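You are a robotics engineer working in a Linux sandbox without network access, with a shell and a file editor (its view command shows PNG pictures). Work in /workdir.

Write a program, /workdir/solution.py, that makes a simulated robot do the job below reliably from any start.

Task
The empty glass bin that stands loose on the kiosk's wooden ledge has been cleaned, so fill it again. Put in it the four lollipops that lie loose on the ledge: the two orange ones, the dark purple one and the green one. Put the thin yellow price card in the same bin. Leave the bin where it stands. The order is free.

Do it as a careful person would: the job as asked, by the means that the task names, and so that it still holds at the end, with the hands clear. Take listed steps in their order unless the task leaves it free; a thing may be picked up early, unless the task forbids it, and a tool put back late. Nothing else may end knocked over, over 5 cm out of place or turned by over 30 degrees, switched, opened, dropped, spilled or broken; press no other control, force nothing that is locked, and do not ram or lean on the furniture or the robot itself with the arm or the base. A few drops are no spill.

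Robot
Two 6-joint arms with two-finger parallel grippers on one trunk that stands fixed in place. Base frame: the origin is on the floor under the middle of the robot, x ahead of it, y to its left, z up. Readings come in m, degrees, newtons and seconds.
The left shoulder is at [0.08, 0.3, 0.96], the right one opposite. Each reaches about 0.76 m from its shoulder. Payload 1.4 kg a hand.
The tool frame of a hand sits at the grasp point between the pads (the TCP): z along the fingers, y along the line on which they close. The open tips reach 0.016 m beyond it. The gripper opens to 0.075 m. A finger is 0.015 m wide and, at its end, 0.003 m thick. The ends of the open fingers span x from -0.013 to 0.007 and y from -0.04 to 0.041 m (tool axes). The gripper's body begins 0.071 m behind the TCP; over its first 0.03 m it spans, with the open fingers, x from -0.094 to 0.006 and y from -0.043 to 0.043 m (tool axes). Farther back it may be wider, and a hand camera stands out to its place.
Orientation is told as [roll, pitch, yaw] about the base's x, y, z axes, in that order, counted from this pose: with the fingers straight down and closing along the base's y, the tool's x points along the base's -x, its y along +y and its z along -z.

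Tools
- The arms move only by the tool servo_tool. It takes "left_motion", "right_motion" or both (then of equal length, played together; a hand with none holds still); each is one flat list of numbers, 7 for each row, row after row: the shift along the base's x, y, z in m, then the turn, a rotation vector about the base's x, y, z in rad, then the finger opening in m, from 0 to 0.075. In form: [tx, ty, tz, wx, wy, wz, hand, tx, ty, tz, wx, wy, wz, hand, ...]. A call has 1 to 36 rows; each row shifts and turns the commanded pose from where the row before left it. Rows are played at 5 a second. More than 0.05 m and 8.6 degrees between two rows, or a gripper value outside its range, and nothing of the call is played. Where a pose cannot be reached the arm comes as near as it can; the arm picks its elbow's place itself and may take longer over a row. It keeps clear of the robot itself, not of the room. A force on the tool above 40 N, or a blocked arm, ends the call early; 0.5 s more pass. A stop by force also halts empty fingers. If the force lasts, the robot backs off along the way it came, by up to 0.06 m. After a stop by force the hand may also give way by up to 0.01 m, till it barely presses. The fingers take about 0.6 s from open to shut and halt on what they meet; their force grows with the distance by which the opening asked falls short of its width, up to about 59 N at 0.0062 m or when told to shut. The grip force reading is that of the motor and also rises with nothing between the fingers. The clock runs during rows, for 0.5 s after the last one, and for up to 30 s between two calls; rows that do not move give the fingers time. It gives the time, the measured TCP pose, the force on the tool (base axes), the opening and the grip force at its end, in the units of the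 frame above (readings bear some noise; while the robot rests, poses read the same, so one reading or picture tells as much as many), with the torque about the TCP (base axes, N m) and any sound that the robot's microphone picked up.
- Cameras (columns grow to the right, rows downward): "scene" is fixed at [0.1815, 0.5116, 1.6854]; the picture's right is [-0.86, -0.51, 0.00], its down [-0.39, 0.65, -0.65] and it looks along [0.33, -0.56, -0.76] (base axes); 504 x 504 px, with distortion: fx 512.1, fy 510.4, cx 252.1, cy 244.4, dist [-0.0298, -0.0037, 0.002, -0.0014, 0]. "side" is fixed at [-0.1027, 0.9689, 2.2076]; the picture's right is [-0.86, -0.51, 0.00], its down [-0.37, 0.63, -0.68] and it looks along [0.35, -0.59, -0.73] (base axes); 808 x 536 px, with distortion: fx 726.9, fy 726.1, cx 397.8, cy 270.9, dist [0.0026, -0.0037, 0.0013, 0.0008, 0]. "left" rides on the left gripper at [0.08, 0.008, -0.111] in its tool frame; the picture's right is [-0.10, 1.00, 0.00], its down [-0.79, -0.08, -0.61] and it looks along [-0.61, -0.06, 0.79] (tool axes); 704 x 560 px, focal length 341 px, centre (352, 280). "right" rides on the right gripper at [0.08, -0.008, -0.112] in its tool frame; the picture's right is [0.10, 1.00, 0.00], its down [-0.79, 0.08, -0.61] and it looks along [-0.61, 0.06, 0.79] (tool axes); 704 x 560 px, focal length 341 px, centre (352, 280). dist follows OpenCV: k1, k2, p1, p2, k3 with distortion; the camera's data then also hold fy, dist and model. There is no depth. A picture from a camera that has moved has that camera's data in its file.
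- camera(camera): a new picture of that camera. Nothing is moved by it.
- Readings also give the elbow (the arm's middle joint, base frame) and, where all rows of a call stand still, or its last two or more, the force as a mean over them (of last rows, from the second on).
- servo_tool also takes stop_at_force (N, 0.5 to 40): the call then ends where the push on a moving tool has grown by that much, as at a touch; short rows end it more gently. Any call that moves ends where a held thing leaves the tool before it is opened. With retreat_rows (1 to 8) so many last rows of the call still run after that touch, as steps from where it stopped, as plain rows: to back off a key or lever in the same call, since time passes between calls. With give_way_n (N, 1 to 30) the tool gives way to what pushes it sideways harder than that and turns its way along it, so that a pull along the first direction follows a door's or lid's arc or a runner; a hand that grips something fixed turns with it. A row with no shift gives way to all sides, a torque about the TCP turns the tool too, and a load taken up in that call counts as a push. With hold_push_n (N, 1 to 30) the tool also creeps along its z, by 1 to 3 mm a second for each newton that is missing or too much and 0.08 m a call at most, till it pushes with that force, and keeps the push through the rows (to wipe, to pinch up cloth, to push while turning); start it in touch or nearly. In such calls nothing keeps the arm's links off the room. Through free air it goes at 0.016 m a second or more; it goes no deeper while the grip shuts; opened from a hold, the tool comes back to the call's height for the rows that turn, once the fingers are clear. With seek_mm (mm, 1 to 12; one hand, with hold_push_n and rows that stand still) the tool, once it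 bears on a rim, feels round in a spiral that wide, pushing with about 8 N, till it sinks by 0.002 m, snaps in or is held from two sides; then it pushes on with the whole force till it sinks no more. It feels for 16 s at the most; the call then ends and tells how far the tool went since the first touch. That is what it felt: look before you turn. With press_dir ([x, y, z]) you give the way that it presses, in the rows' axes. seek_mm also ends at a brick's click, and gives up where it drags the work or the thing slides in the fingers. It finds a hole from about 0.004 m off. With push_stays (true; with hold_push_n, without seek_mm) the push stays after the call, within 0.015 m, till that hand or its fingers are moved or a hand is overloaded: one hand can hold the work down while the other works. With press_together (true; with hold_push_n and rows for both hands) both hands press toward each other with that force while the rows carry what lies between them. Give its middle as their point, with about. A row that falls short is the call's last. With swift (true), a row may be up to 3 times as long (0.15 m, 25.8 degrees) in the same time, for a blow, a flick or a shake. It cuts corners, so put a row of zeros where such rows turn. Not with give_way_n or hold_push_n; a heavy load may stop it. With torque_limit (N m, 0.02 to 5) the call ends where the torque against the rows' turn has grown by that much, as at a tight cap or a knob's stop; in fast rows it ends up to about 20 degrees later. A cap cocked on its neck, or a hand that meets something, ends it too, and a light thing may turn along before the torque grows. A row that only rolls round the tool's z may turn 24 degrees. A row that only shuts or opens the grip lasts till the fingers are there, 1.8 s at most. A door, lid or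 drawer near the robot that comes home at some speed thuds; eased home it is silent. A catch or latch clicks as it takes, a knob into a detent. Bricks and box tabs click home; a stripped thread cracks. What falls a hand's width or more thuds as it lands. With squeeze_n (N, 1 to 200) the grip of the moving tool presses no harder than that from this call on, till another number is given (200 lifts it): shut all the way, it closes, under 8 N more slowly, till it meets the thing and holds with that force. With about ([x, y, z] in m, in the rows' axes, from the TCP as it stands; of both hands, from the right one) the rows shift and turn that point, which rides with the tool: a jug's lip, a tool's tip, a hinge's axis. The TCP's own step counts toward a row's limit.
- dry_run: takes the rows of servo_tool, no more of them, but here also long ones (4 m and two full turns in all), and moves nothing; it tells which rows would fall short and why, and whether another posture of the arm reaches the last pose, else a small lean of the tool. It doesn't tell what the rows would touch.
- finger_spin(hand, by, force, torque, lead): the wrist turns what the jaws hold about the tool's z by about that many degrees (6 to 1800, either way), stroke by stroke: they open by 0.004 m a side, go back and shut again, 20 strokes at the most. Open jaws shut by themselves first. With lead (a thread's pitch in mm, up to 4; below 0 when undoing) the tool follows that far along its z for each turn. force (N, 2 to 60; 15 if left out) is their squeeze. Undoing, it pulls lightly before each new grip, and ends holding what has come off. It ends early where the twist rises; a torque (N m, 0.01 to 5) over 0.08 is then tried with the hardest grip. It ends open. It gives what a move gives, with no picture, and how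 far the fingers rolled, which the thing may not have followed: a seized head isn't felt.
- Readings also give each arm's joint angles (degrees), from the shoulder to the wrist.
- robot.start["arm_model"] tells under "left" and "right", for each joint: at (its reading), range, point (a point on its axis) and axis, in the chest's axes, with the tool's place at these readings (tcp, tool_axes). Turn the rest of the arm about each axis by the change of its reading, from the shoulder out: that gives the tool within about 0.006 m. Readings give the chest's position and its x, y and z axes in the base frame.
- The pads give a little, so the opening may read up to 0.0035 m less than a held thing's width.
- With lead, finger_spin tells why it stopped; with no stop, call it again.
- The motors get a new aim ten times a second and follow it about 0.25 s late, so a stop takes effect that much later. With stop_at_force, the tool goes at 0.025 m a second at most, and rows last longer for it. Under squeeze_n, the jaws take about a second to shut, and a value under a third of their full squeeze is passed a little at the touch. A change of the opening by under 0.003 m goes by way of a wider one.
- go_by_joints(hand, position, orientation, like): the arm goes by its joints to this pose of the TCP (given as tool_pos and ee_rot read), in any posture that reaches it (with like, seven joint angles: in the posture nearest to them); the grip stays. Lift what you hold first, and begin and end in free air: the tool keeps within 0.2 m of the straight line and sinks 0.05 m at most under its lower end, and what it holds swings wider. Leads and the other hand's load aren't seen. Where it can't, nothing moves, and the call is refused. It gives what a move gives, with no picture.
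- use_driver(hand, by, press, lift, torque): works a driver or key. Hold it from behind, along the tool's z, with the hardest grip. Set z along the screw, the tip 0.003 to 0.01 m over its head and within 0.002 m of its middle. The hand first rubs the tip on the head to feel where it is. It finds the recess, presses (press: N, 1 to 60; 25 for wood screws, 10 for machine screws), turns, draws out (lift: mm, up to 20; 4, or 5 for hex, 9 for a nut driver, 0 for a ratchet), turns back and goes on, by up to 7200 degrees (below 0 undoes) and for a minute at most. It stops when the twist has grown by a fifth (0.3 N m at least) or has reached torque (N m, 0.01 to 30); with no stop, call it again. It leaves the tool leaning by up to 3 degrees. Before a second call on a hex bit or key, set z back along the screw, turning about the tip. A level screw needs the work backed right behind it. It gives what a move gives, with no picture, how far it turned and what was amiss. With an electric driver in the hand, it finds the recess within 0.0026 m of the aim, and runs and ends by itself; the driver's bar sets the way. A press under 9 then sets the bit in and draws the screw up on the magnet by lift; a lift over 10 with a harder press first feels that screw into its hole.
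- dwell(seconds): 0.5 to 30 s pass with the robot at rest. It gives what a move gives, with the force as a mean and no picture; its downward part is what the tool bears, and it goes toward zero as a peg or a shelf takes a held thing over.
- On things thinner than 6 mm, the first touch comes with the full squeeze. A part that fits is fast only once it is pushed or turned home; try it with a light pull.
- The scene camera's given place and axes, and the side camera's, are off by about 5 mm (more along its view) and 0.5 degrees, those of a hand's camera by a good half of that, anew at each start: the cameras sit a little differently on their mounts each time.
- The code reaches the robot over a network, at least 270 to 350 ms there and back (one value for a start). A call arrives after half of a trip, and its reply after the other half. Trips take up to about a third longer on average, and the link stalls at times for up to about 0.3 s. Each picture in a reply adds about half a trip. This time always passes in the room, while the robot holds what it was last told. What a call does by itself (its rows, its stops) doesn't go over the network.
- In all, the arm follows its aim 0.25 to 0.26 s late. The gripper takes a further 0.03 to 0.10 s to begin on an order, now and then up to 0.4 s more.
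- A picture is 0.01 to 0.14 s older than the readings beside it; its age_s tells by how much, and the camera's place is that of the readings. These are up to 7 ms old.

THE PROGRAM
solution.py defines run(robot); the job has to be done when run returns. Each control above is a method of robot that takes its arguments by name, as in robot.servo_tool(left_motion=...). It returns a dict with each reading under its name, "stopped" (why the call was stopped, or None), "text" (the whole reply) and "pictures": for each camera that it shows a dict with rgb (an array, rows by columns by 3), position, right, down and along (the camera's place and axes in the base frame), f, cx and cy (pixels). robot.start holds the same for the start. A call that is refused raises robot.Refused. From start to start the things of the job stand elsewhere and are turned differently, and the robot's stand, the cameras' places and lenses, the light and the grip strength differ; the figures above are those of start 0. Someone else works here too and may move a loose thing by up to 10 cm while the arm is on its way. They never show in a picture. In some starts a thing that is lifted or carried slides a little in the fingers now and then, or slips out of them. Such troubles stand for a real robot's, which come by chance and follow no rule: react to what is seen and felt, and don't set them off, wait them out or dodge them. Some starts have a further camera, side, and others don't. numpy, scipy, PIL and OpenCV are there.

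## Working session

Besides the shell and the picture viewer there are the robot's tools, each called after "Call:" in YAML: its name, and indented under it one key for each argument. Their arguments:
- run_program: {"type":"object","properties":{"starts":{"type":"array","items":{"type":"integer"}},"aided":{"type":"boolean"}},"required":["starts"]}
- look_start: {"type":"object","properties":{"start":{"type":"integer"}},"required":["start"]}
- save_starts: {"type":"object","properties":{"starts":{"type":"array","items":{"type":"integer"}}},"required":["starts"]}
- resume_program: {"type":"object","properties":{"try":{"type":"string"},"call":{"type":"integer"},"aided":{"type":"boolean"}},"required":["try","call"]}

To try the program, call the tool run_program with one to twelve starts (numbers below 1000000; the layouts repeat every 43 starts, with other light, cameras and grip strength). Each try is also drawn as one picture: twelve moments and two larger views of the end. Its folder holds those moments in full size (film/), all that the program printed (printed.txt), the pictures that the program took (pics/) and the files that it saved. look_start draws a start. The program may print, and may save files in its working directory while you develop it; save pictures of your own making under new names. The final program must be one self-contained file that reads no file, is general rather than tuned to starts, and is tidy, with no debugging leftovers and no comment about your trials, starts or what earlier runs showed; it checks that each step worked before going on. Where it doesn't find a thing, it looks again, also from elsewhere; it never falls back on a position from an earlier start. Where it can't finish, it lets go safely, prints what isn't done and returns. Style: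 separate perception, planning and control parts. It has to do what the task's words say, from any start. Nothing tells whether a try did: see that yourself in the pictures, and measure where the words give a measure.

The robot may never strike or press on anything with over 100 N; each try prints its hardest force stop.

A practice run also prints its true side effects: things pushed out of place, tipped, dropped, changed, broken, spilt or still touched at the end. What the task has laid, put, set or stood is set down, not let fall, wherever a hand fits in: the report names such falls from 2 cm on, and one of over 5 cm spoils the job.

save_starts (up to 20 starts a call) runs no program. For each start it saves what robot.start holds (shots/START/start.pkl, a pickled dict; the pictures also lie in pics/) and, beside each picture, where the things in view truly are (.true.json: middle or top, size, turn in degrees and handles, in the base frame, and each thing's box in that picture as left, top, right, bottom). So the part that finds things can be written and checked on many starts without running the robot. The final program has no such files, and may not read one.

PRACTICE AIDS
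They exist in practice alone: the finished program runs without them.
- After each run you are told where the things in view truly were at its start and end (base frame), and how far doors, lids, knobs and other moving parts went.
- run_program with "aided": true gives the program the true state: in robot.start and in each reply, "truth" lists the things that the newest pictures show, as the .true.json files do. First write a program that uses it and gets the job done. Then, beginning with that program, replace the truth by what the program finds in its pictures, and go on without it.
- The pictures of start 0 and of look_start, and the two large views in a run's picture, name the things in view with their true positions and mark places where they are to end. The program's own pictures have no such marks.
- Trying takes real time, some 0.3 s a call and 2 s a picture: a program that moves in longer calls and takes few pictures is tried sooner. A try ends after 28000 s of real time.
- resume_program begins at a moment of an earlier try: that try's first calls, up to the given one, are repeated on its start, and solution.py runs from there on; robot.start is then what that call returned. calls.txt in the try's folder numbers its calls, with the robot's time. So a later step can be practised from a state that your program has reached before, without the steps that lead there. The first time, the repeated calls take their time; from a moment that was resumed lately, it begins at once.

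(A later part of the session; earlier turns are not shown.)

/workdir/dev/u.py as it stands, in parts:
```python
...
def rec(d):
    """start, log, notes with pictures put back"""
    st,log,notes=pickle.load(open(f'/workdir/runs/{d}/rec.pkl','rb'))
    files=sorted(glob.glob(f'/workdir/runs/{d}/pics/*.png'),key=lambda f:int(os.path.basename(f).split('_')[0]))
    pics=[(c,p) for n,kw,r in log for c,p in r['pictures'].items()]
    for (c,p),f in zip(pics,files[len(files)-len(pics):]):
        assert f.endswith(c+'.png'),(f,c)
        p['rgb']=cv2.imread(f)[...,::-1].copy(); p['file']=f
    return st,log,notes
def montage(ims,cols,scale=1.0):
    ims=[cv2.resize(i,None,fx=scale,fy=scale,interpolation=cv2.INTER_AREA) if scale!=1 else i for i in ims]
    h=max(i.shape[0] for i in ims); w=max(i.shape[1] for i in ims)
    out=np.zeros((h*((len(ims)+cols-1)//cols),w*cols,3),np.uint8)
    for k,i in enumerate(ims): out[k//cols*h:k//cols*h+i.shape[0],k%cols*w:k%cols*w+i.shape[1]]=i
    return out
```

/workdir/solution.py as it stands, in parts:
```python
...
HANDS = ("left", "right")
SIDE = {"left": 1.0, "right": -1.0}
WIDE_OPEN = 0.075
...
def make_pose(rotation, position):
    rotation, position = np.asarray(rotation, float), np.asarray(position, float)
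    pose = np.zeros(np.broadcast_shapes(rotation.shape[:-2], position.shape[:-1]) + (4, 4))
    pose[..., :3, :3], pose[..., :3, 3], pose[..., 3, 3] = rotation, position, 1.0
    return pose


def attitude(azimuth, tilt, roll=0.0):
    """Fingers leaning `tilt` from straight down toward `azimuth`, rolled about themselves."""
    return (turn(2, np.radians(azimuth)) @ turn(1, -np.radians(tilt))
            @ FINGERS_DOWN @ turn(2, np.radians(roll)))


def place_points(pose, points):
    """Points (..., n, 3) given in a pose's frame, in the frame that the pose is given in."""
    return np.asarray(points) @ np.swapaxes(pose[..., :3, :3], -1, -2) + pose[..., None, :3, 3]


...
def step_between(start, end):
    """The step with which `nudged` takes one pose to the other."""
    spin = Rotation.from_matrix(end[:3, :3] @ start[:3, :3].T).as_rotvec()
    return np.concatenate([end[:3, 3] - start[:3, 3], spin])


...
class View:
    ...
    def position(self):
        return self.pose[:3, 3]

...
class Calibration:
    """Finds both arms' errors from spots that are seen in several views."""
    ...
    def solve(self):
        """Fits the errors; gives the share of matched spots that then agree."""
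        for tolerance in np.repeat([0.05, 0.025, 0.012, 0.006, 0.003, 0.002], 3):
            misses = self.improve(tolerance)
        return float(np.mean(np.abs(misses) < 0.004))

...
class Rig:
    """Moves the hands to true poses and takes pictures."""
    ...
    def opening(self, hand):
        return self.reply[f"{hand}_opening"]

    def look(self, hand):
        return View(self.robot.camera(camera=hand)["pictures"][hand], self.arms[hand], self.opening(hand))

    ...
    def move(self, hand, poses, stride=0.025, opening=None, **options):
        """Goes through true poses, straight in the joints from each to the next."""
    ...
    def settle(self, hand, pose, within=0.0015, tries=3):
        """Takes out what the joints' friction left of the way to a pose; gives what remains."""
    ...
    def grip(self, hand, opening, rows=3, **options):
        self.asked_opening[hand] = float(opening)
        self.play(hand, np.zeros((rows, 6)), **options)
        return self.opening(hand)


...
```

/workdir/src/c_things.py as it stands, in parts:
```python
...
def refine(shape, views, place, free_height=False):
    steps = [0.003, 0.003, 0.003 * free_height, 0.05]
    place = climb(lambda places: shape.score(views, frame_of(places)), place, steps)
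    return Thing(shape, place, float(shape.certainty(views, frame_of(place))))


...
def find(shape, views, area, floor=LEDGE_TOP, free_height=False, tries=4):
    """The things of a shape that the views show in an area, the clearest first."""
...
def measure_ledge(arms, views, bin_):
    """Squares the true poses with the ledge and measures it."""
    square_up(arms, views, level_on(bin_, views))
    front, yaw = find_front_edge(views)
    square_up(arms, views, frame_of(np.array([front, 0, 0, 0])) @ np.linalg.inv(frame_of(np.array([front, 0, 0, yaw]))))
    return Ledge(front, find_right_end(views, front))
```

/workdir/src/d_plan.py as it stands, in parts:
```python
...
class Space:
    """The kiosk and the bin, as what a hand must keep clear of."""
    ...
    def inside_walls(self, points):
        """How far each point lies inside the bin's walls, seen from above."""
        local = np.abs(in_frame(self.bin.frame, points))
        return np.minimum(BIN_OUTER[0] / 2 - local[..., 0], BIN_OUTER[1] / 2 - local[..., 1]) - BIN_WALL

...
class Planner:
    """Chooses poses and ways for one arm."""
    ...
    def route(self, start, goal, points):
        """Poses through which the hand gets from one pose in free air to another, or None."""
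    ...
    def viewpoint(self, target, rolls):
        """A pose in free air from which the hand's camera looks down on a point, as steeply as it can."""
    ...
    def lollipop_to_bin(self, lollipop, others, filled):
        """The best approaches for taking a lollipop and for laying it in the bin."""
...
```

```bash
cd /workdir; cat > src/f_job.py <<'E'


# ======================================================================================
# The job
# ======================================================================================

# Poses as (x, y, z, azimuth, tilt, roll) for the left hand; the right one mirrors them.
PARKED = (0.32, 0.30, 1.03, 0, 8, 0)
SURVEY = [(0.41, 0.22, 1.085, -10, 20, 0), (0.48, 0.17, 1.10, 0, 33, 0), (0.50, 0.13, 1.09, -10, 33, 65),
          (0.44, 0.04, 1.09, -30, 33, 0), (0.52, 0.07, 1.10, -25, 38, -70), (0.52, 0.12, 1.09, -35, 52, 10),
          (0.38, 0.15, 1.07, 5, 60, 0), (0.35, 0.19, 1.05, -5, 85, -85)]
SCAN = {"left": (0.50, 0.41, 0.32), "right": (0.05, 0.14, 0.23)}
ROLLED = ((50.0, 90.0), (-90.0, -50.0))
BALL_SQUEEZE = 30.0


class Setback(Exception):
    """A step didn't work out; the hand is free again and the ledge has to be looked at anew."""


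def mirrored(hand, x, y, z, azimuth, tilt, roll):
    side = SIDE[hand]
    return make_pose(attitude(side * azimuth, tilt, side * roll), [x, side * y, z])


class Job:
    def __init__(self, robot):
        self.rig = Rig(robot)
        self.loose, self.filled, self.card = [], [], None

    def planner(self, hand):
        return Planner(self.rig.arms[hand], self.space)

    def travel(self, hand, goal, load=np.zeros((0, 3)), opening=None):
        planner = self.planner(hand)
        poses = planner.route(self.rig.pose(hand), goal, planner.hand(self.rig.opening(hand), load))
        if poses is None:
            raise Setback("there is no free way")
        self.rig.move(hand, poses, opening=opening)

    def park(self, hand):
        self.travel(hand, mirrored(hand, *PARKED), opening=WIDE_OPEN)

    def survey(self):
        views = []
        for hand in HANDS:
            self.rig.move(hand, mirrored(hand, *PARKED))
        for hand in HANDS:
            for pose in SURVEY:
                self.rig.move(hand, mirrored(hand, *pose))
                views.append(self.rig.look(hand))
            self.rig.move(hand, mirrored(hand, *PARKED))
        Calibration(self.rig.arms, views).solve()
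        bin_ = find(BIN, views, BIN_AREA, free_height=True)[0]
        ledge = measure_ledge(self.rig.arms, views, bin_)
        self.space = Space(ledge, refine(BIN, views, np.array([*bin_.place[:2], LEDGE_TOP, bin_.place[3]])))

    def scan(self):
        ledge, views = self.space.ledge, []
        for hand in HANDS:
            for rolls, order in zip(ROLLED, (1, -1)):
                for along in SCAN[hand][::order]:
                    target = np.array([ledge.front + LEDGE_DEPTH / 2, ledge.right_end + along, LEDGE_TOP])
                    self.travel(hand, self.planner(hand).viewpoint(target, rolls))
                    views.append(self.rig.look(hand))
            self.park(hand)
        self.space.bin = find(BIN, views, ledge.area)[0]
        found = find(LOLLIPOP, views, ledge.area, tries=14)
        self.loose = [thing for thing in found if self.space.inside_walls(thing.position[None])[0] < 0]
        self.card = find(CARD, views, ledge.area)[0]

    def fetch_lollipop(self, thing):
        rig = self.rig
        others = [other for other in self.loose if other is not thing]
        hand = "left" if thing.position[1] > self.space.bin.position[1] else "right"
        take, put = self.planner(hand).lollipop_to_bin(thing, others, self.filled)
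        self.travel(hand, take.above, opening=take.opening)
        rig.settle(hand, take.above, within=0.003, tries=1)
        seen = refine(LOLLIPOP, [rig.look(hand)], thing.place)
        if seen.certainty < 0.3 or np.linalg.norm(seen.position - thing.position) > 0.012:
            raise Setback("the lollipop isn't where it was")
        rig.move(hand, take.way()[-2::-1], stride=0.012)
        rig.settle(hand, take.pose)
        seen = refine(LOLLIPOP, [rig.look(hand)], thing.place)
        width = rig.grip(hand, 0.0, rows=6, squeeze_n=BALL_SQUEEZE)
        held = np.linalg.inv(rig.pose(hand)) @ thing.frame
        rig.look(hand)
        rig.move(hand, take.way()[1:], stride=0.012)
        rig.look(hand)
        self.travel(hand, put.above, place_points(held, LOLLIPOP_POINTS))
        rig.settle(hand, put.above, within=0.003, tries=1)
        refine(BIN, [rig.look(hand)], self.space.bin.place)
        rig.move(hand, put.way()[-2::-1], stride=0.012)
        rig.settle(hand, put.pose)
        rig.look(hand)
        rig.grip(hand, BALL_RELEASE, rows=4)
        rig.look(hand)
        rig.move(hand, put.way()[1:], stride=0.012)
        laid = put.pose @ held
        place = np.array([*laid[:2, 3], LEDGE_TOP + BIN_FLOOR + HEAD_RADIUS, np.arctan2(laid[1, 0], laid[0, 0])])
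        self.filled.append(refine(LOLLIPOP, [rig.look(hand)], place))
        self.loose = others
        self.park(hand)


def main(robot):
    job = Job(robot)
    job.survey()
    job.scan()
    for thing in sorted(job.loose, key=lambda thing: thing.position[0]):
        try:
            job.fetch_lollipop(thing)
        except (Setback, Interrupted) as trouble:
            print(trouble)
            break
E
cat > dev/rec.py <<'E'


import pickle, time, traceback
np.set_printoptions(linewidth=200, suppress=True, precision=3)
LOGF=open('dbg.txt','w')
def dbg(*a): print(*a,file=LOGF,flush=True)
def att(p):
    z=p[:3,2]; az=np.degrees(np.arctan2(z[1],z[0])); t=np.degrees(np.arccos(-z[2])); R=attitude(az,t).T@p[:3,:3]
    return '%d/%d/%d'%(round(az),round(t),round(np.degrees(np.arctan2(R[1,0],R[0,0]))))
class Rec:
    """development recorder"""
    def __init__(s,robot): s.r=robot; s.start=robot.start; s.Refused=robot.Refused; s.log=[]; s.notes=[]; s.pics=0
    def __getattr__(s,name):
        def call(**kw):
            r=getattr(s.r,name)(**kw)
            c=dict(r); c['pictures']={k:{a:b for a,b in p.items() if a!='rgb'} for k,p in r.get('pictures',{}).items()}
            s.pics+=len(c['pictures'])
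            if r.get('stopped'): dbg('  STOPPED',len(s.log)+1,r['stopped'])
            s.log.append((name,kw,c)); return r
        return call
    def save(s):
        st=dict(s.start); st['pictures']={k:{a:b for a,b in p.items() if a!='rgb'} for k,p in st['pictures'].items()}
        pickle.dump((st,s.log,s.notes),open('rec.pkl','wb'))
def spy(owner,name,tell,before=None):
    f=owner[name] if isinstance(owner,dict) else getattr(owner,name)
    def g(*a,**k):
        if before: before(*a,**k)
        r=f(*a,**k); tell(r,*a,**k); return r
    if isinstance(owner,dict): owner[name]=g
    else: setattr(owner,name,g)
def run(robot):
    r=Rec(robot); G=globals(); depth=[0]
    at=lambda: '[c%d p%d]'%(len(r.log),r.pics)
    def f0(*a,**k): depth[0]+=1
    def f1(res,shape,*a,**k):
        depth[0]-=1; dbg(at(),'find',shape.name,*['%s %.2f;'%(t.place,t.certainty) for t in res])
    spy(G,'find',f1,f0)
    spy(G,'refine',lambda t,shape,views,place,*a,**k: depth[0] or dbg(at(),'refine',shape.name,len(views),'d',((t.place-place)*[1e3,1e3,1e3,57.3]).round(1),'%.2f'%t.certainty))
    spy(Calibration,'solve',lambda s,*a: dbg(at(),'calib %.2f'%s))
    def lev(l,arms,views,b):
        dbg(at(),l); r.notes.append(('cal',{h:(a.errors,a.levelling) for h,a in arms.items()},l))
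    spy(G,'measure_ledge',lev)
    def st(res,rig,hand,pose,*a,**k):
        e=step_between(pose,rig.pose(hand)); dbg(at(),'settle',(e[:3]*1e3).round(1),np.degrees(e[3:]).round(1),'F',rig.reply[hand+'_contact_force'])
    spy(Rig,'settle',st)
    spy(Rig,'grip',lambda w,rig,hand,o,*a,**k: dbg(at(),'grip',hand,o,'->',w,rig.reply[hand+'_grip_force']))
    spy(Planner,'lollipop_to_bin',lambda p,P,t,*a: dbg(at(),'PLAN',P.arm.hand,t.place,att(p[0].pose),'%.1f'%p[0].cost,att(p[1].pose),'%.1f'%p[1].cost,p[1].pose[:3,3]))
    if 'more_spies' in G: more_spies(r,at)
    try: main(r)
    finally:
        r.save(); dbg('cpu %.0f'%time.process_time())
E
cat > build.sh <<'E'
#!/bin/bash
cd /workdir; cat src/*.py dev/rec.py "$@" > solution.py; python -m py_compile solution.py; rm -rf __pycache__
E
chmod +x build.sh; ./build.sh
```

```text
(no output)
```

Call:
run_program:
  starts: [1,3]
  aided: true

```text
start 1: the program crashed; ended at 334 s after 160 calls; force stops 0; side effects: none; picture: runs/007_start1/film.png
truly, at the start (base frame, m): price card middle [0.545, -0.185, 0.931], turned -90.0 degrees; $ 250 glass bin top [0.568, 0.011, 0.934], turned 90.0 degrees; lollipop middle [0.565, 0.148, 0.939], turned -30.0 degrees; lollipop middle [0.584, 0.191, 0.939], turned -15.0 degrees; lollipop middle [0.621, -0.156, 0.939], turned -104.0 degrees; dotted lollipop middle [0.676, 0.144, 0.939], turned -80.0 degrees; taped note middle [0.497, -0.425, 0.878]; key fob middle [0.567, 0.291, 0.936], turned -125.0 degrees; chocolate wafer middle [0.557, -0.287, 0.957], turned -4.0 degrees; delivery note middle [0.602, 0.319, 0.93]; blue wafer carton middle [0.59, -0.289, 0.964], turned -94.0 degrees; brass door key middle [0.608, 0.308, 0.932], turned to -0.0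 degrees (shut -35.0, open 100.0); delivery note middle [0.608, 0.326, 0.931]; steel door key middle [0.61, 0.317, 0.934], turned to 0.0 degrees (shut -35.0, open 100.0); sealed wafer carton middle [0.582, -0.399, 0.958], turned -94.0 degrees; mobile phone middle [0.6, 0.378, 0.935], turned -91.0 degrees
truly, at the end (base frame, m): price card middle [0.545, -0.185, 0.931], turned -90.0 degrees; $ 250 glass bin top [0.568, 0.011, 0.934], turned 90.0 degrees; lollipop middle [0.6, -0.003, 0.943], turned 28.0 degrees; lollipop middle [0.583, 0.017, 0.943], turned 14.0 degrees; lollipop middle [0.593, 0.024, 0.946], turned -27.0 degrees; dotted lollipop middle [0.676, 0.144, 0.939], turned -80.0 degrees; chocolate wafer middle [0.557, -0.287, 0.957], turned -4.0 degrees; wrapped toffee middle [0.556, -0.397, 1.038], turned 75.0 degrees; key fob middle [0.567, 0.291, 0.936], turned -125.0 degrees; taped note middle [0.497, -0.425, 0.878]; wrapped toffee middle [0.576, -0.393, 1.055], turned -20.0 degrees; wrapped toffee middle [0.587, -0.392, 1.038], turned -108.0 degrees; wrapped bonbon middle [0.561, -0.379, 1.166], turned 179.0 degrees; wrapped toffee middle [0.58, -0.417, 1.052], turned 170.0 degrees; wrapped toffee middle [0.565, -0.447, 1.038], turned -41.0 degrees; wrapped bonbon middle [0.546, -0.389, 1.192], turned -95.0 degrees
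truly, parts that move: brass door key turns from -35 (shut) to 100 (open) degrees: -0 at the start, -0 to -0 on the way, -0 at the end; steel door key turns from -35 (shut) to 100 (open) degrees: 0 at the start, 0 to 0 on the way, 0 at the end
Traceback (most recent call last):
  File "solution.py", line 1148, in run
    r.save(); dbg('cpu %.0f'%time.process_time())
    ~~~~~~^^
  File "solution.py", line 1120, in save
    pickle.dump((st,s.log,s.notes),open('rec.pkl','wb'))
    ~~~~~~~~~~~^^^^^^^^^^^^^^^^^^^^^^^^^^^^^^^^^^^^^^^^^
_pickle.PicklingError: Can't pickle <class '<run_path>.Ledge'>: import of module '<run_path>' failed

start 3: the program crashed; ended at 325 s after 158 calls; force stops 0; side effects: none; picture: runs/007_start3/film.png
truly, at the start (base frame, m): price card middle [0.583, -0.199, 0.931], turned -178.0 degrees; $ 250 glass bin top [0.565, 0.015, 0.934], turned -90.0 degrees; lollipop middle [0.565, 0.148, 0.939], turned -30.0 degrees; lollipop middle [0.584, 0.191, 0.939], turned -15.0 degrees; lollipop middle [0.627, -0.098, 0.939], turned -17.0 degrees; dotted lollipop middle [0.661, 0.2, 0.938], turned 0.0 degrees; taped note middle [0.497, -0.425, 0.878]; chocolate wafer middle [0.557, -0.287, 0.941], turned -4.0 degrees; key fob middle [0.567, 0.291, 0.936], turned -125.0 degrees; chocolate wafer middle [0.557, -0.287, 0.957], turned -4.0 degrees; delivery note middle [0.602, 0.319, 0.93]; blue wafer carton middle [0.59, -0.289, 0.964], turned -94.0 degrees; brass door key middle [0.608, 0.308, 0.932], turned to -0.0 degrees (shut -35.0, open 100.0); delivery note middle [0.608, 0.326, 0.931]; steel door key middle [0.61, 0.317, 0.934], turned to 0.0 degrees (shut -35.0, open 100.0); sealed wafer carton middle [0.582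, -0.399, 0.958], turned -94.0 degrees
truly, at the end (base frame, m): price card middle [0.583, -0.199, 0.931], turned -178.0 degrees; $ 250 glass bin top [0.565, 0.015, 0.934], turned -90.0 degrees; lollipop middle [0.583, -0.008, 0.943], turned 28.0 degrees; lollipop middle [0.597, 0.038, 0.943], turned 28.0 degrees; lollipop middle [0.499, 0.032, 0.979], turned -148.0 degrees; dotted lollipop middle [0.576, -0.007, 0.947], turned -17.0 degrees; chocolate wafer middle [0.557, -0.287, 0.957], turned -4.0 degrees; chocolate wafer middle [0.557, -0.287, 0.941], turned -4.0 degrees; wrapped toffee middle [0.556, -0.397, 1.038], turned 75.0 degrees; key fob middle [0.567, 0.291, 0.936], turned -125.0 degrees; taped note middle [0.497, -0.425, 0.878]; wrapped toffee middle [0.576, -0.393, 1.055], turned -20.0 degrees; wrapped toffee middle [0.587, -0.392, 1.038], turned -108.0 degrees; wrapped toffee middle [0.58, -0.417, 1.052], turned 170.0 degrees; wrapped toffee middle [0.565, -0.447, 1.038], turned -41.0 degrees; wrapped bonbon middle [0.561, -0.379, 1.166], turned 179.0 degrees
truly, parts that move: brass door key turns from -35 (shut) to 100 (open) degrees: -0 at the start, -0 to -0 on the way, -0 at the end; steel door key turns from -35 (shut) to 100 (open) degrees: 0 at the start, 0 to 0 on the way, 0 at the end
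Traceback (most recent call last):
  File "solution.py", line 1148, in run
    r.save(); dbg('cpu %.0f'%time.process_time())
    ~~~~~~^^
  File "solution.py", line 1120, in save
    pickle.dump((st,s.log,s.notes),open('rec.pkl','wb'))
    ~~~~~~~~~~~^^^^^^^^^^^^^^^^^^^^^^^^^^^^^^^^^^^^^^^^^
_pickle.PicklingError: Can't pickle <class '<run_path>.Ledge'>: import of module '<run_path>' failed
```

```bash
cd /workdir; cat runs/007_start1/dbg.txt runs/007_start3/dbg.txt; ls runs/007_start1
```

```text
[c36 p16] calib 0.64
[c36 p16] find bin [0.568 0.011 0.925 0.006] 0.63;
[c36 p16] Ledge(front=np.float64(0.4991250000000001), right_end=np.float64(-0.24800000000000014))
[c36 p16] refine bin 16 d [-1.1  0.   0.   0. ] 0.66
[c62 p28] find bin [0.568 0.011 0.93  0.006] 0.62;
[c62 p28] find lollipop [0.55  0.2   0.945 6.022] 0.92; [0.535 0.165 0.945 5.76 ] 0.91; [ 0.629 -0.125  0.945  4.438] 0.75; [ 0.59  -0.225  0.945  1.097] 0.44;
[c62 p28] find card [ 0.545 -0.186  0.931  1.571] 0.76;
[c62 p28] PLAN left [0.535 0.165 0.945 5.76 ] -56/32/11 2.2 -10/37/-8 0.7 [0.543 0.004 0.967]
[c64 p28] settle [ 2.6 -0.8 -6.4] [ 0.1  0.2 -0.3] F [9.2, -0.7, 3.8]
[c65 p29] refine lollipop 1 d [ 0.  -0.8  0.  -1.1] 0.89
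[c67 p29] settle [-0.1 -0.7 -1.1] [-0.1 -0.1 -0.2] F [4.2, -0.8, -0.2]
[c68 p30] refine lollipop 1 d [ 3.4 -1.9  0.  -1.1] 0.86
[c69 p30] grip left 0.0 -> 0.0267 27.7
[c74 p32] settle [ 0.1  0.  -0.2] [0.2 0.3 0.1] F [6.7, -4.0, 2.5]
[c75 p33] refine bin 1 d [-1.5 -1.1  0.   0.4] 0.69
[c79 p33] settle [ 1.2 -1.2  0.9] [ 0.1 -0.1 -0.3] F [-0.1, 0.4, 0.3]
[c81 p34] grip left 0.036 -> 0.0355 0.0
[c84 p36] refine lollipop 1 d [ 0.4  8.6  0.  11.5] 0.00
[c85 p36] PLAN left [0.55  0.2   0.945 6.022] -34/37/0 0.9 -5/37/-6 2.9 [0.541 0.008 0.967]
[c87 p36] settle [ 0.5 -1.1 -0.5] [-0.2  0.1 -0.3] F [-5.8, -0.9, -1.7]
[c88 p37] refine lollipop 1 d [ 1.5 -0.4  0.   0.4] 0.96
[c92 p37] settle [ 1.2 -0.2 -3.4] [0.1 0.2 0.3] F [1.4, -0.2, -0.9]
[c93 p38] refine lollipop 1 d [ 4.5 -4.5  0.   9.3] 0.87
[c94 p38] grip left 0.0 -> 0.0271 29.1
[c99 p40] settle [-0.3  0.5 -2.4] [0.3 0.2 0.4] F [-8.1, 6.8, -5.1]
[c100 p41] refine bin 1 d [-1.9 -0.4  0.   0.4] 0.75
[c104 p41] settle [ 0.3  0.1 -7. ] [ 0.4  0.7 -0. ] F [4.8, -3.3, 1.0]
[c106 p42] grip left 0.036 -> 0.0362 0.1
[c109 p44] refine lollipop 1 d [ 1.5  2.6  0.  -4.3] 0.72
[c110 p44] PLAN right [ 0.59  -0.225  0.945  1.097] -53/70/-19 68.7 29/51/-35 2.0 [0.606 0.012 0.971]
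[c112 p44] settle [ 2.2  1.5 -2.2] [ 0.  -0.1 -0.2] F [-4.9, -3.1, -1.8]
[c113 p45] refine lollipop 1 d [-10.1   4.9   0.  -16.8] 0.30
[c117 p45] settle [-0.5 -1.7  0.1] [0.5 0.5 0. ] F [-4.6, -3.3, -0.9]
[c118 p46] refine lollipop 1 d [ 30.   21.    0.  -20.8] 0.00
[c119 p46] grip right 0.0 -> 0.0 45.7
[c124 p48] settle [-0.7  1.8  1.4] [ 0.4 -0.   0.3] F [-10.5, -8.1, -5.2]
[c125 p49] refine bin 1 d [ 3.4 -0.4  0.  -0.4] 0.51
[c129 p49] settle [ 0.2  1.2 -1.3] [-0.2  0.1  0.2] F [-6.0, -3.5, -2.4]
[c131 p50] grip right 0.036 -> 0.0361 0.1
[c134 p52] refine lollipop 1 d [-2.2  0.   0.  -1.8] 0.10
[c135 p52] PLAN right [ 0.629 -0.125  0.945  4.438] -11/43/9 3.6 57/45/4 3.8 [0.555 0.029 0.967]
[c137 p52] settle [ 0.6  0.4 -0.8] [ 0.3 -0.3 -0. ] F [-6.3, -3.8, -2.9]
[c138 p53] refine lollipop 1 d [ 3.   3.   0.  -3.6] 0.81
[c142 p53] settle [2.5 0.6 4. ] [ 0.1 -0.9  0. ] F [1.1, 0.8, 4.4]
[c143 p54] refine lollipop 1 d [4.1 3.  0.  0.4] 0.85
[c144 p54] grip right 0.0 -> 0.0356 27.1
[c149 p56] settle [2.3 0.6 0.9] [ 0.1 -0.3 -0.1] F [-5.0, -1.4, -3.6]
[c150 p57] refine bin 1 d [-0.4  1.5  0.   0. ] 0.51
[c154 p57] settle [ 0.4  1.4 -0.5] [-0.  -0.  -0.1] F [-2.9, -2.8, -0.4]
[c156 p58] grip right 0.036 -> 0.0366 0.1
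[c159 p60] refine lollipop 1 d [ 0.8 -0.4  0.   6.8] 0.00
[c36 p16] calib 0.71
[c36 p16] find bin [0.563 0.017 0.925 0.   ] 0.68;
[c36 p16] Ledge(front=np.float64(0.4963750000000001), right_end=np.float64(-0.2520000000000001))
[c36 p16] refine bin 16 d [-0.4  0.   0.   0. ] 0.69
[c62 p28] find bin [0.563 0.017 0.93  0.   ] 0.59;
[c62 p28] find lollipop [0.533 0.167 0.945 5.76 ] 0.88; [0.548 0.203 0.945 6.015] 0.83; [ 0.625  0.203  0.945 -0.013] 0.70; [ 0.591 -0.085  0.945  5.965] 0.68;
[c62 p28] find card [ 0.581 -0.196  0.931  0.05 ] 0.68;
[c62 p28] PLAN left [0.533 0.167 0.945 5.76 ] -57/27/7 1.4 -24/33/-23 0.9 [0.532 0.003 0.968]
[c64 p28] settle [ 1.3  0.1 -0.1] [ 0.1 -0.3 -0.1] F [-7.9, 1.6, -5.2]
[c65 p29] refine lollipop 1 d [-0.8 -3.   0.   0.7] 0.90
[c69 p29] settle [ 0.3 -0.5 -1.9] [-0.2 -0.1  0. ] F [-1.9, 0.7, -1.7]
[c70 p30] refine lollipop 1 d [ 1.9 -1.9  0.   0. ] 0.89
[c71 p30] grip left 0.0 -> 0.0288 26.2
[c76 p32] settle [ 1.2 -1.5  6.5] [-0.5 -1.1  0. ] F [9.2, -5.8, 4.6]
[c77 p33] refine bin 1 d [-1.1 -1.5  0.   0. ] 0.70
[c80 p33] settle [-0.3 -0.3 -1.2] [ 0.   0.2 -0.1] F [-4.9, 2.2, -1.9]
[c82 p34] grip left 0.036 -> 0.0357 0.1
[c85 p36] refine lollipop 1 d [-3.  -1.9  0.  12.9] 0.01
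[c86 p36] PLAN left [0.548 0.203 0.945 6.015] -38/36/0 0.7 1/36/-6 2.0 [0.543 0.018 0.967]
[c88 p36] settle [-0.7 -0.4  1.2] [-0.1 -0.2 -0. ] F [-6.5, 0.7, -2.4]
[c89 p37] refine lollipop 1 d [-1.1 -3.   0.  -2.9] 0.92
[c91 p37] settle [ 0.7  0.1 -0.7] [-0.1 -0.1 -0.3] F [-2.0, 0.1, 0.4]
[c92 p38] refine lollipop 1 d [ 1.9 -3.4  0.  -2.1] 0.84
[c93 p38] grip left 0.0 -> 0.0267 26.5
[c98 p40] settle [ 0.2  0.5 -0.7] [-0.1 -0.2  0.1] F [4.6, -2.5, 0.6]
[c99 p41] refine bin 1 d [ 1.1 -2.3  0.   0.4] 0.66
[c103 p41] settle [2.8 0.  3. ] [ 0.2 -0.5  0. ] F [4.3, -3.1, 5.0]
[c105 p42] grip left 0.036 -> 0.0356 0.1
[c108 p44] refine lollipop 1 d [ 9.  -0.8  0.  -5.7] 0.81
[c109 p44] PLAN right [ 0.591 -0.085  0.945  5.965] 21/53/9 3.5 15/42/8 2.9 [0.538 0.029 0.969]
[c111 p44] settle [-0.5 -0.6  1.5] [ 0.2 -0.4 -0.2] F [-0.7, -0.5, 1.6]
[c112 p45] refine lollipop 1 d [-3.8 -0.8  0.   0.7] 0.72
[c116 p45] settle [ 0.6  0.3 -1.2] [-0.1 -0.3  0.3] F [7.2, 2.3, 2.7]
[c117 p46] refine lollipop 1 d [ 4.5 -1.5  0.   1.1] 0.67
[c118 p46] grip right 0.0 -> 0.029 26.4
[c123 p48] settle [0.3 1.4 2.1] [ 0.3 -0.   0.2] F [9.8, 7.5, 4.4]
[c124 p49] refine bin 1 d [ 1.9 -2.6  0.   0. ] 0.64
[c128 p49] settle [2.1 2.3 7.6] [ 0.7 -0.6  0.2] F [-6.0, -3.3, 3.5]
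[c130 p50] grip right 0.036 -> 0.036 0.4
[c133 p52] refine lollipop 1 d [ 0.4  1.5  0.  -2.9] 0.19
[c134 p52] PLAN left [ 0.625  0.203  0.945 -0.013] -9/38/2 0.8 -13/35/-11 2.8 [0.533 0.01  0.968]
[c136 p52] settle [ 1.2 -0.8 -0. ] [-0.1 -0.1 -0.2] F [-4.9, 1.6, -1.1]
[c137 p53] refine lollipop 1 d [ 1.9 -3.   0.   2.1] 0.88
[c141 p53] settle [ 0.8 -0.2 -1.3] [ 0.1 -0.1 -0. ] F [4.8, -0.1, 3.7]
[c142 p54] refine lollipop 1 d [ 0.8  0.   0.  -0.4] 0.39
[c143 p54] grip left 0.0 -> 0.027 26.8
[c148 p56] settle [-0.2  0.5 -9.9] [0.8 0.7 0.2] F [-7.2, 4.6, -4.9]
[c149 p57] refine bin 1 d [ 0.4 -0.8  0.   0. ] 0.67
[c152 p57] settle [ 0.2 -0.4  1. ] [-0.4 -0.2 -0.1] F [-2.1, 0.7, 0.0]
[c154 p58] grip left 0.036 -> 0.0363 0.0
[c157 p60] refine lollipop 1 d [ 2.6 -5.2  0.  -2.1] 0.18
calls.txt
dbg.txt
film
film.png
pics
printed.txt
rec.pkl
solution.py
```

View /workdir/runs/007_start3/film.png

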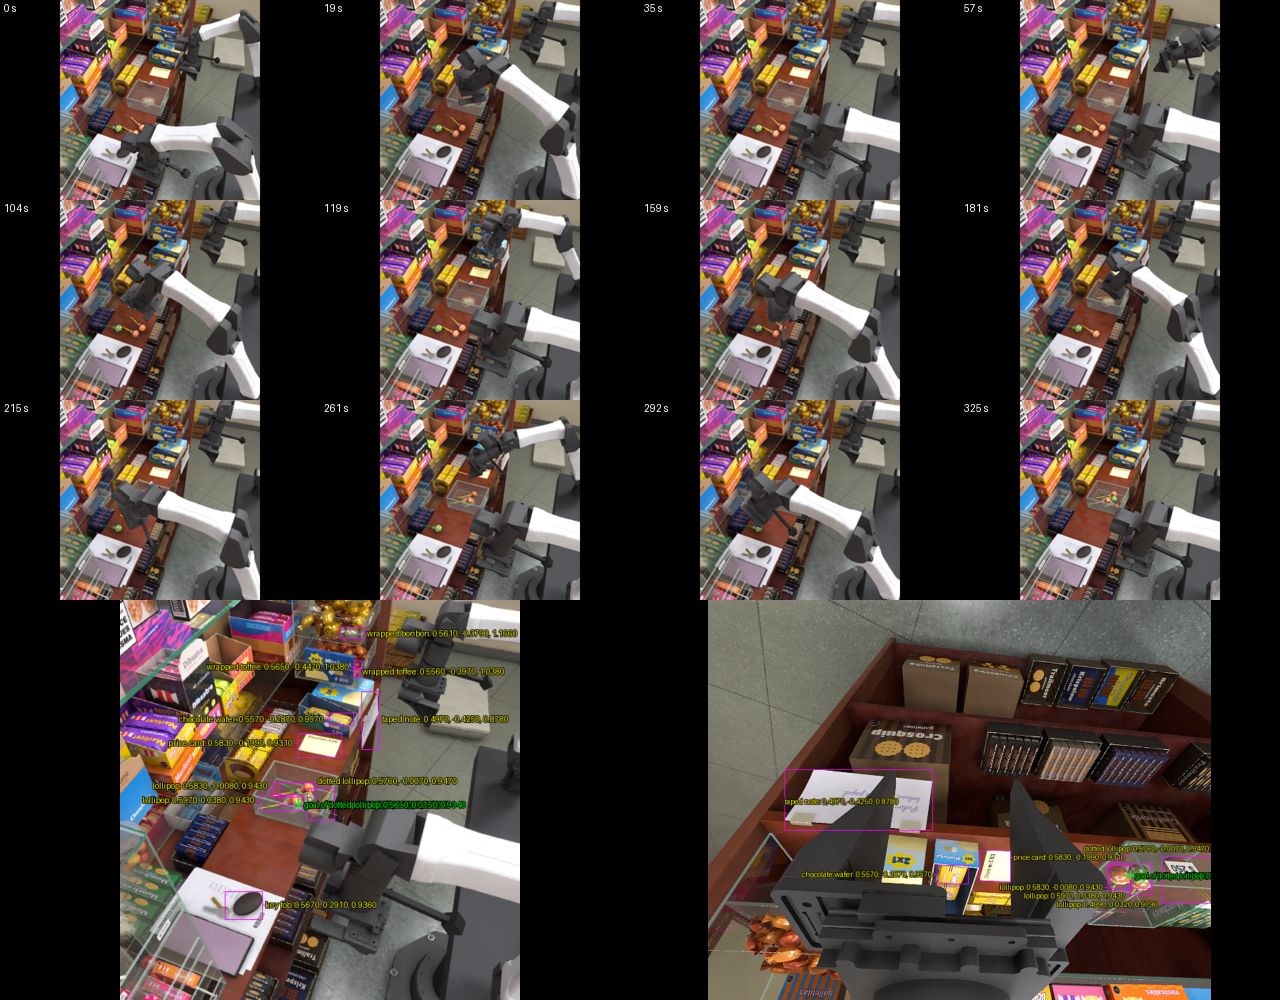

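```bash
cd /workdir; ls -la --time-style=full-iso runs/006_start*/rec.pkl runs/007*/dbg.txt runs/007*/solution.py runs/007*/film.png| awk '{print $7,$9}'; ls runs/007_start3/pics | head -20; cat > dev/m.py <<'E'
from u import *
d=sys.argv[1]; cols=int(sys.argv[2]); sc=float(sys.argv[3])
files=sorted([f for f in glob.glob(f'/workdir/runs/{d}/pics/*.png') if not os.path.basename(f).startswith('000')],key=lambda f:int(os.path.basename(f).split('_')[0]))
ims=[]
for a in sys.argv[4:]:
    r=a.split('-')
    for k in range(int(r[0]),int(r[-1])+1):
        im=cv2.imread(files[k-1])[...,::-1].copy()
        if im.shape[0]==560: im=im[:400,82:622].copy()
        cv2.putText(im,str(k),(5,25),0,0.9,(255,255,0),2); ims.append(im)
save('m.png',montage(ims,cols,sc))
E
cd dev; python m.py 007_start3 4 0.7 45-60
```

```text
00:11:31.808680724 runs/006_start0/rec.pkl
00:10:25.972678455 runs/006_start10/rec.pkl
00:11:20.360680330 runs/006_start12/rec.pkl
00:11:25.361018513 runs/006_start2/rec.pkl
00:10:26.332678467 runs/006_start22/rec.pkl
00:09:32.069240063 runs/006_start25/rec.pkl
00:11:24.908680486 runs/006_start26/rec.pkl
00:09:38.268676811 runs/006_start3/rec.pkl
00:10:30.628678616 runs/006_start4/rec.pkl
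00:09:38.824676830 runs/006_start5/rec.pkl
00:09:46.369154353 runs/006_start6/rec.pkl
00:10:17.504678163 runs/006_start8/rec.pkl
01:17:38.828817445 runs/007_start1/dbg.txt
00:00:00.000000000 runs/007_start1/film.png
01:08:05.856042459 runs/007_start1/solution.py
01:17:32.064817212 runs/007_start3/dbg.txt
00:00:00.000000000 runs/007_start3/film.png
01:08:06.809168154 runs/007_start3/solution.py
000_left.json
000_left.png
000_right.json
000_right.png
000_scene.json
000_scene.png
000_side.json
000_side.png
005_left.json
005_left.png
007_left.json
007_left.png
010_left.json
010_left.png
012_left.json
012_left.png
015_left.json
015_left.png
017_left.json
017_left.png
```

View /workdir/v/m.png

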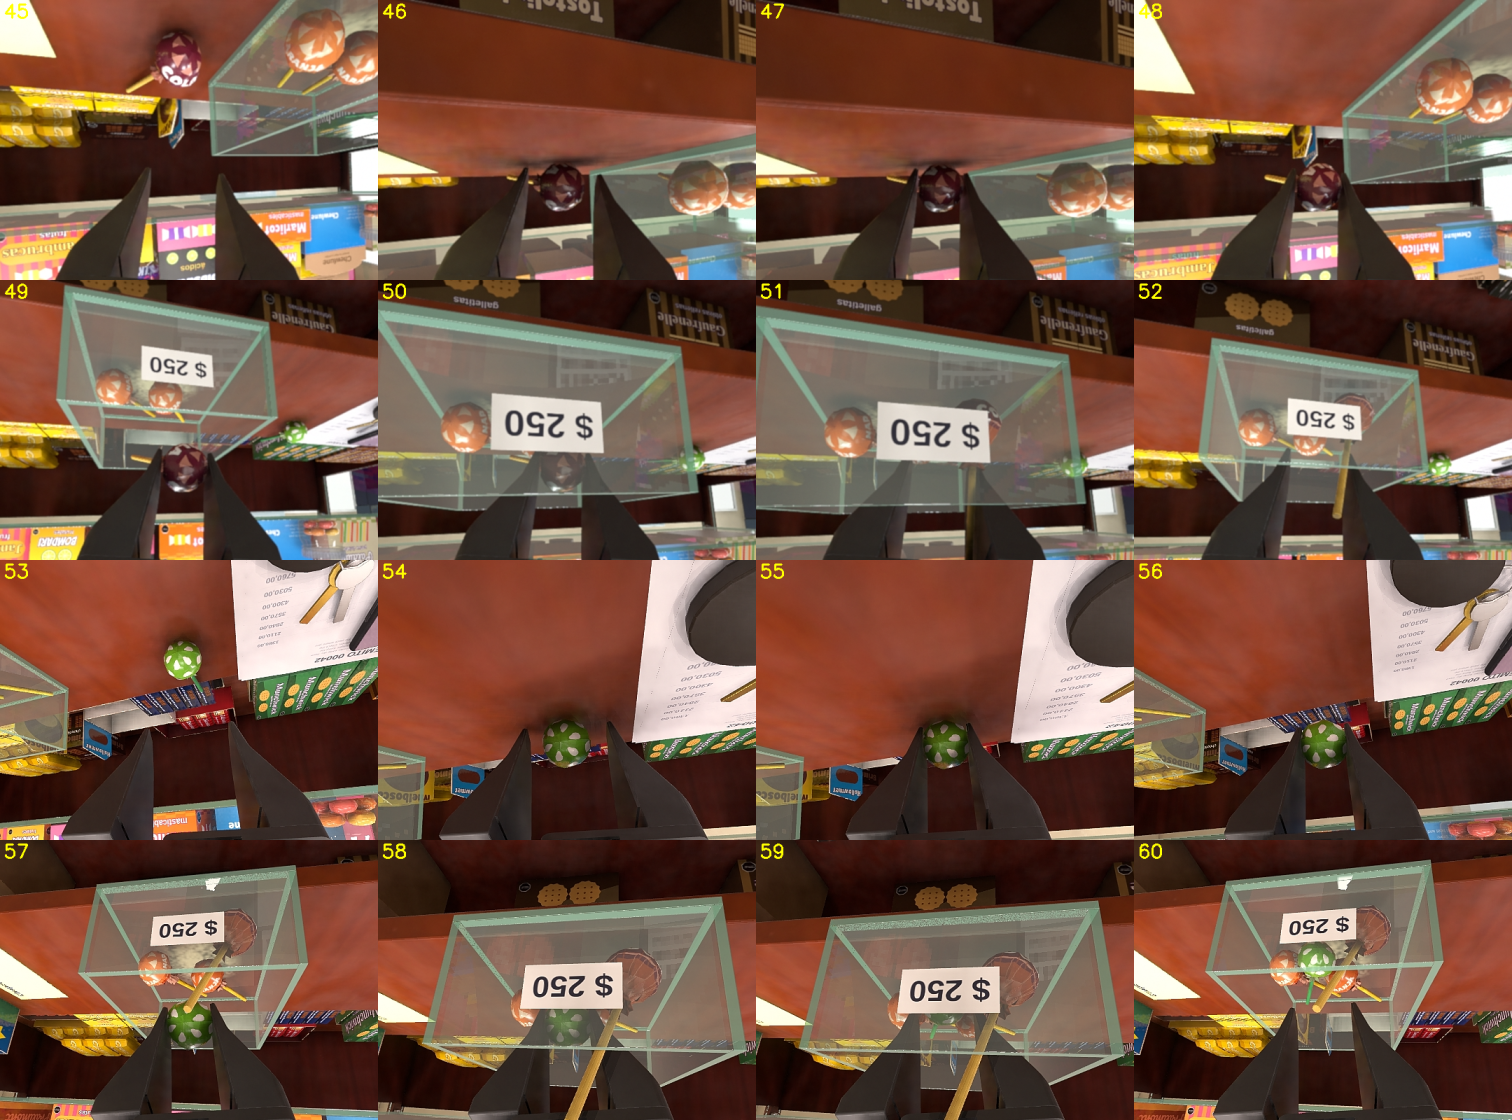

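```bash
cd /workdir; sed -n 60,66p runs/007_start3/calls.txt | cut -c1-300; cd dev; python m.py 007_start1 4 0.7 17-28 45-46 53-55
```

```text
60 133.7 s servo_tool
61 134.0 s camera
62 138.8 s servo_tool
63 159.0 s servo_tool
64 160.1 s servo_tool
65 160.5 s camera
66 163.1 s servo_tool
```

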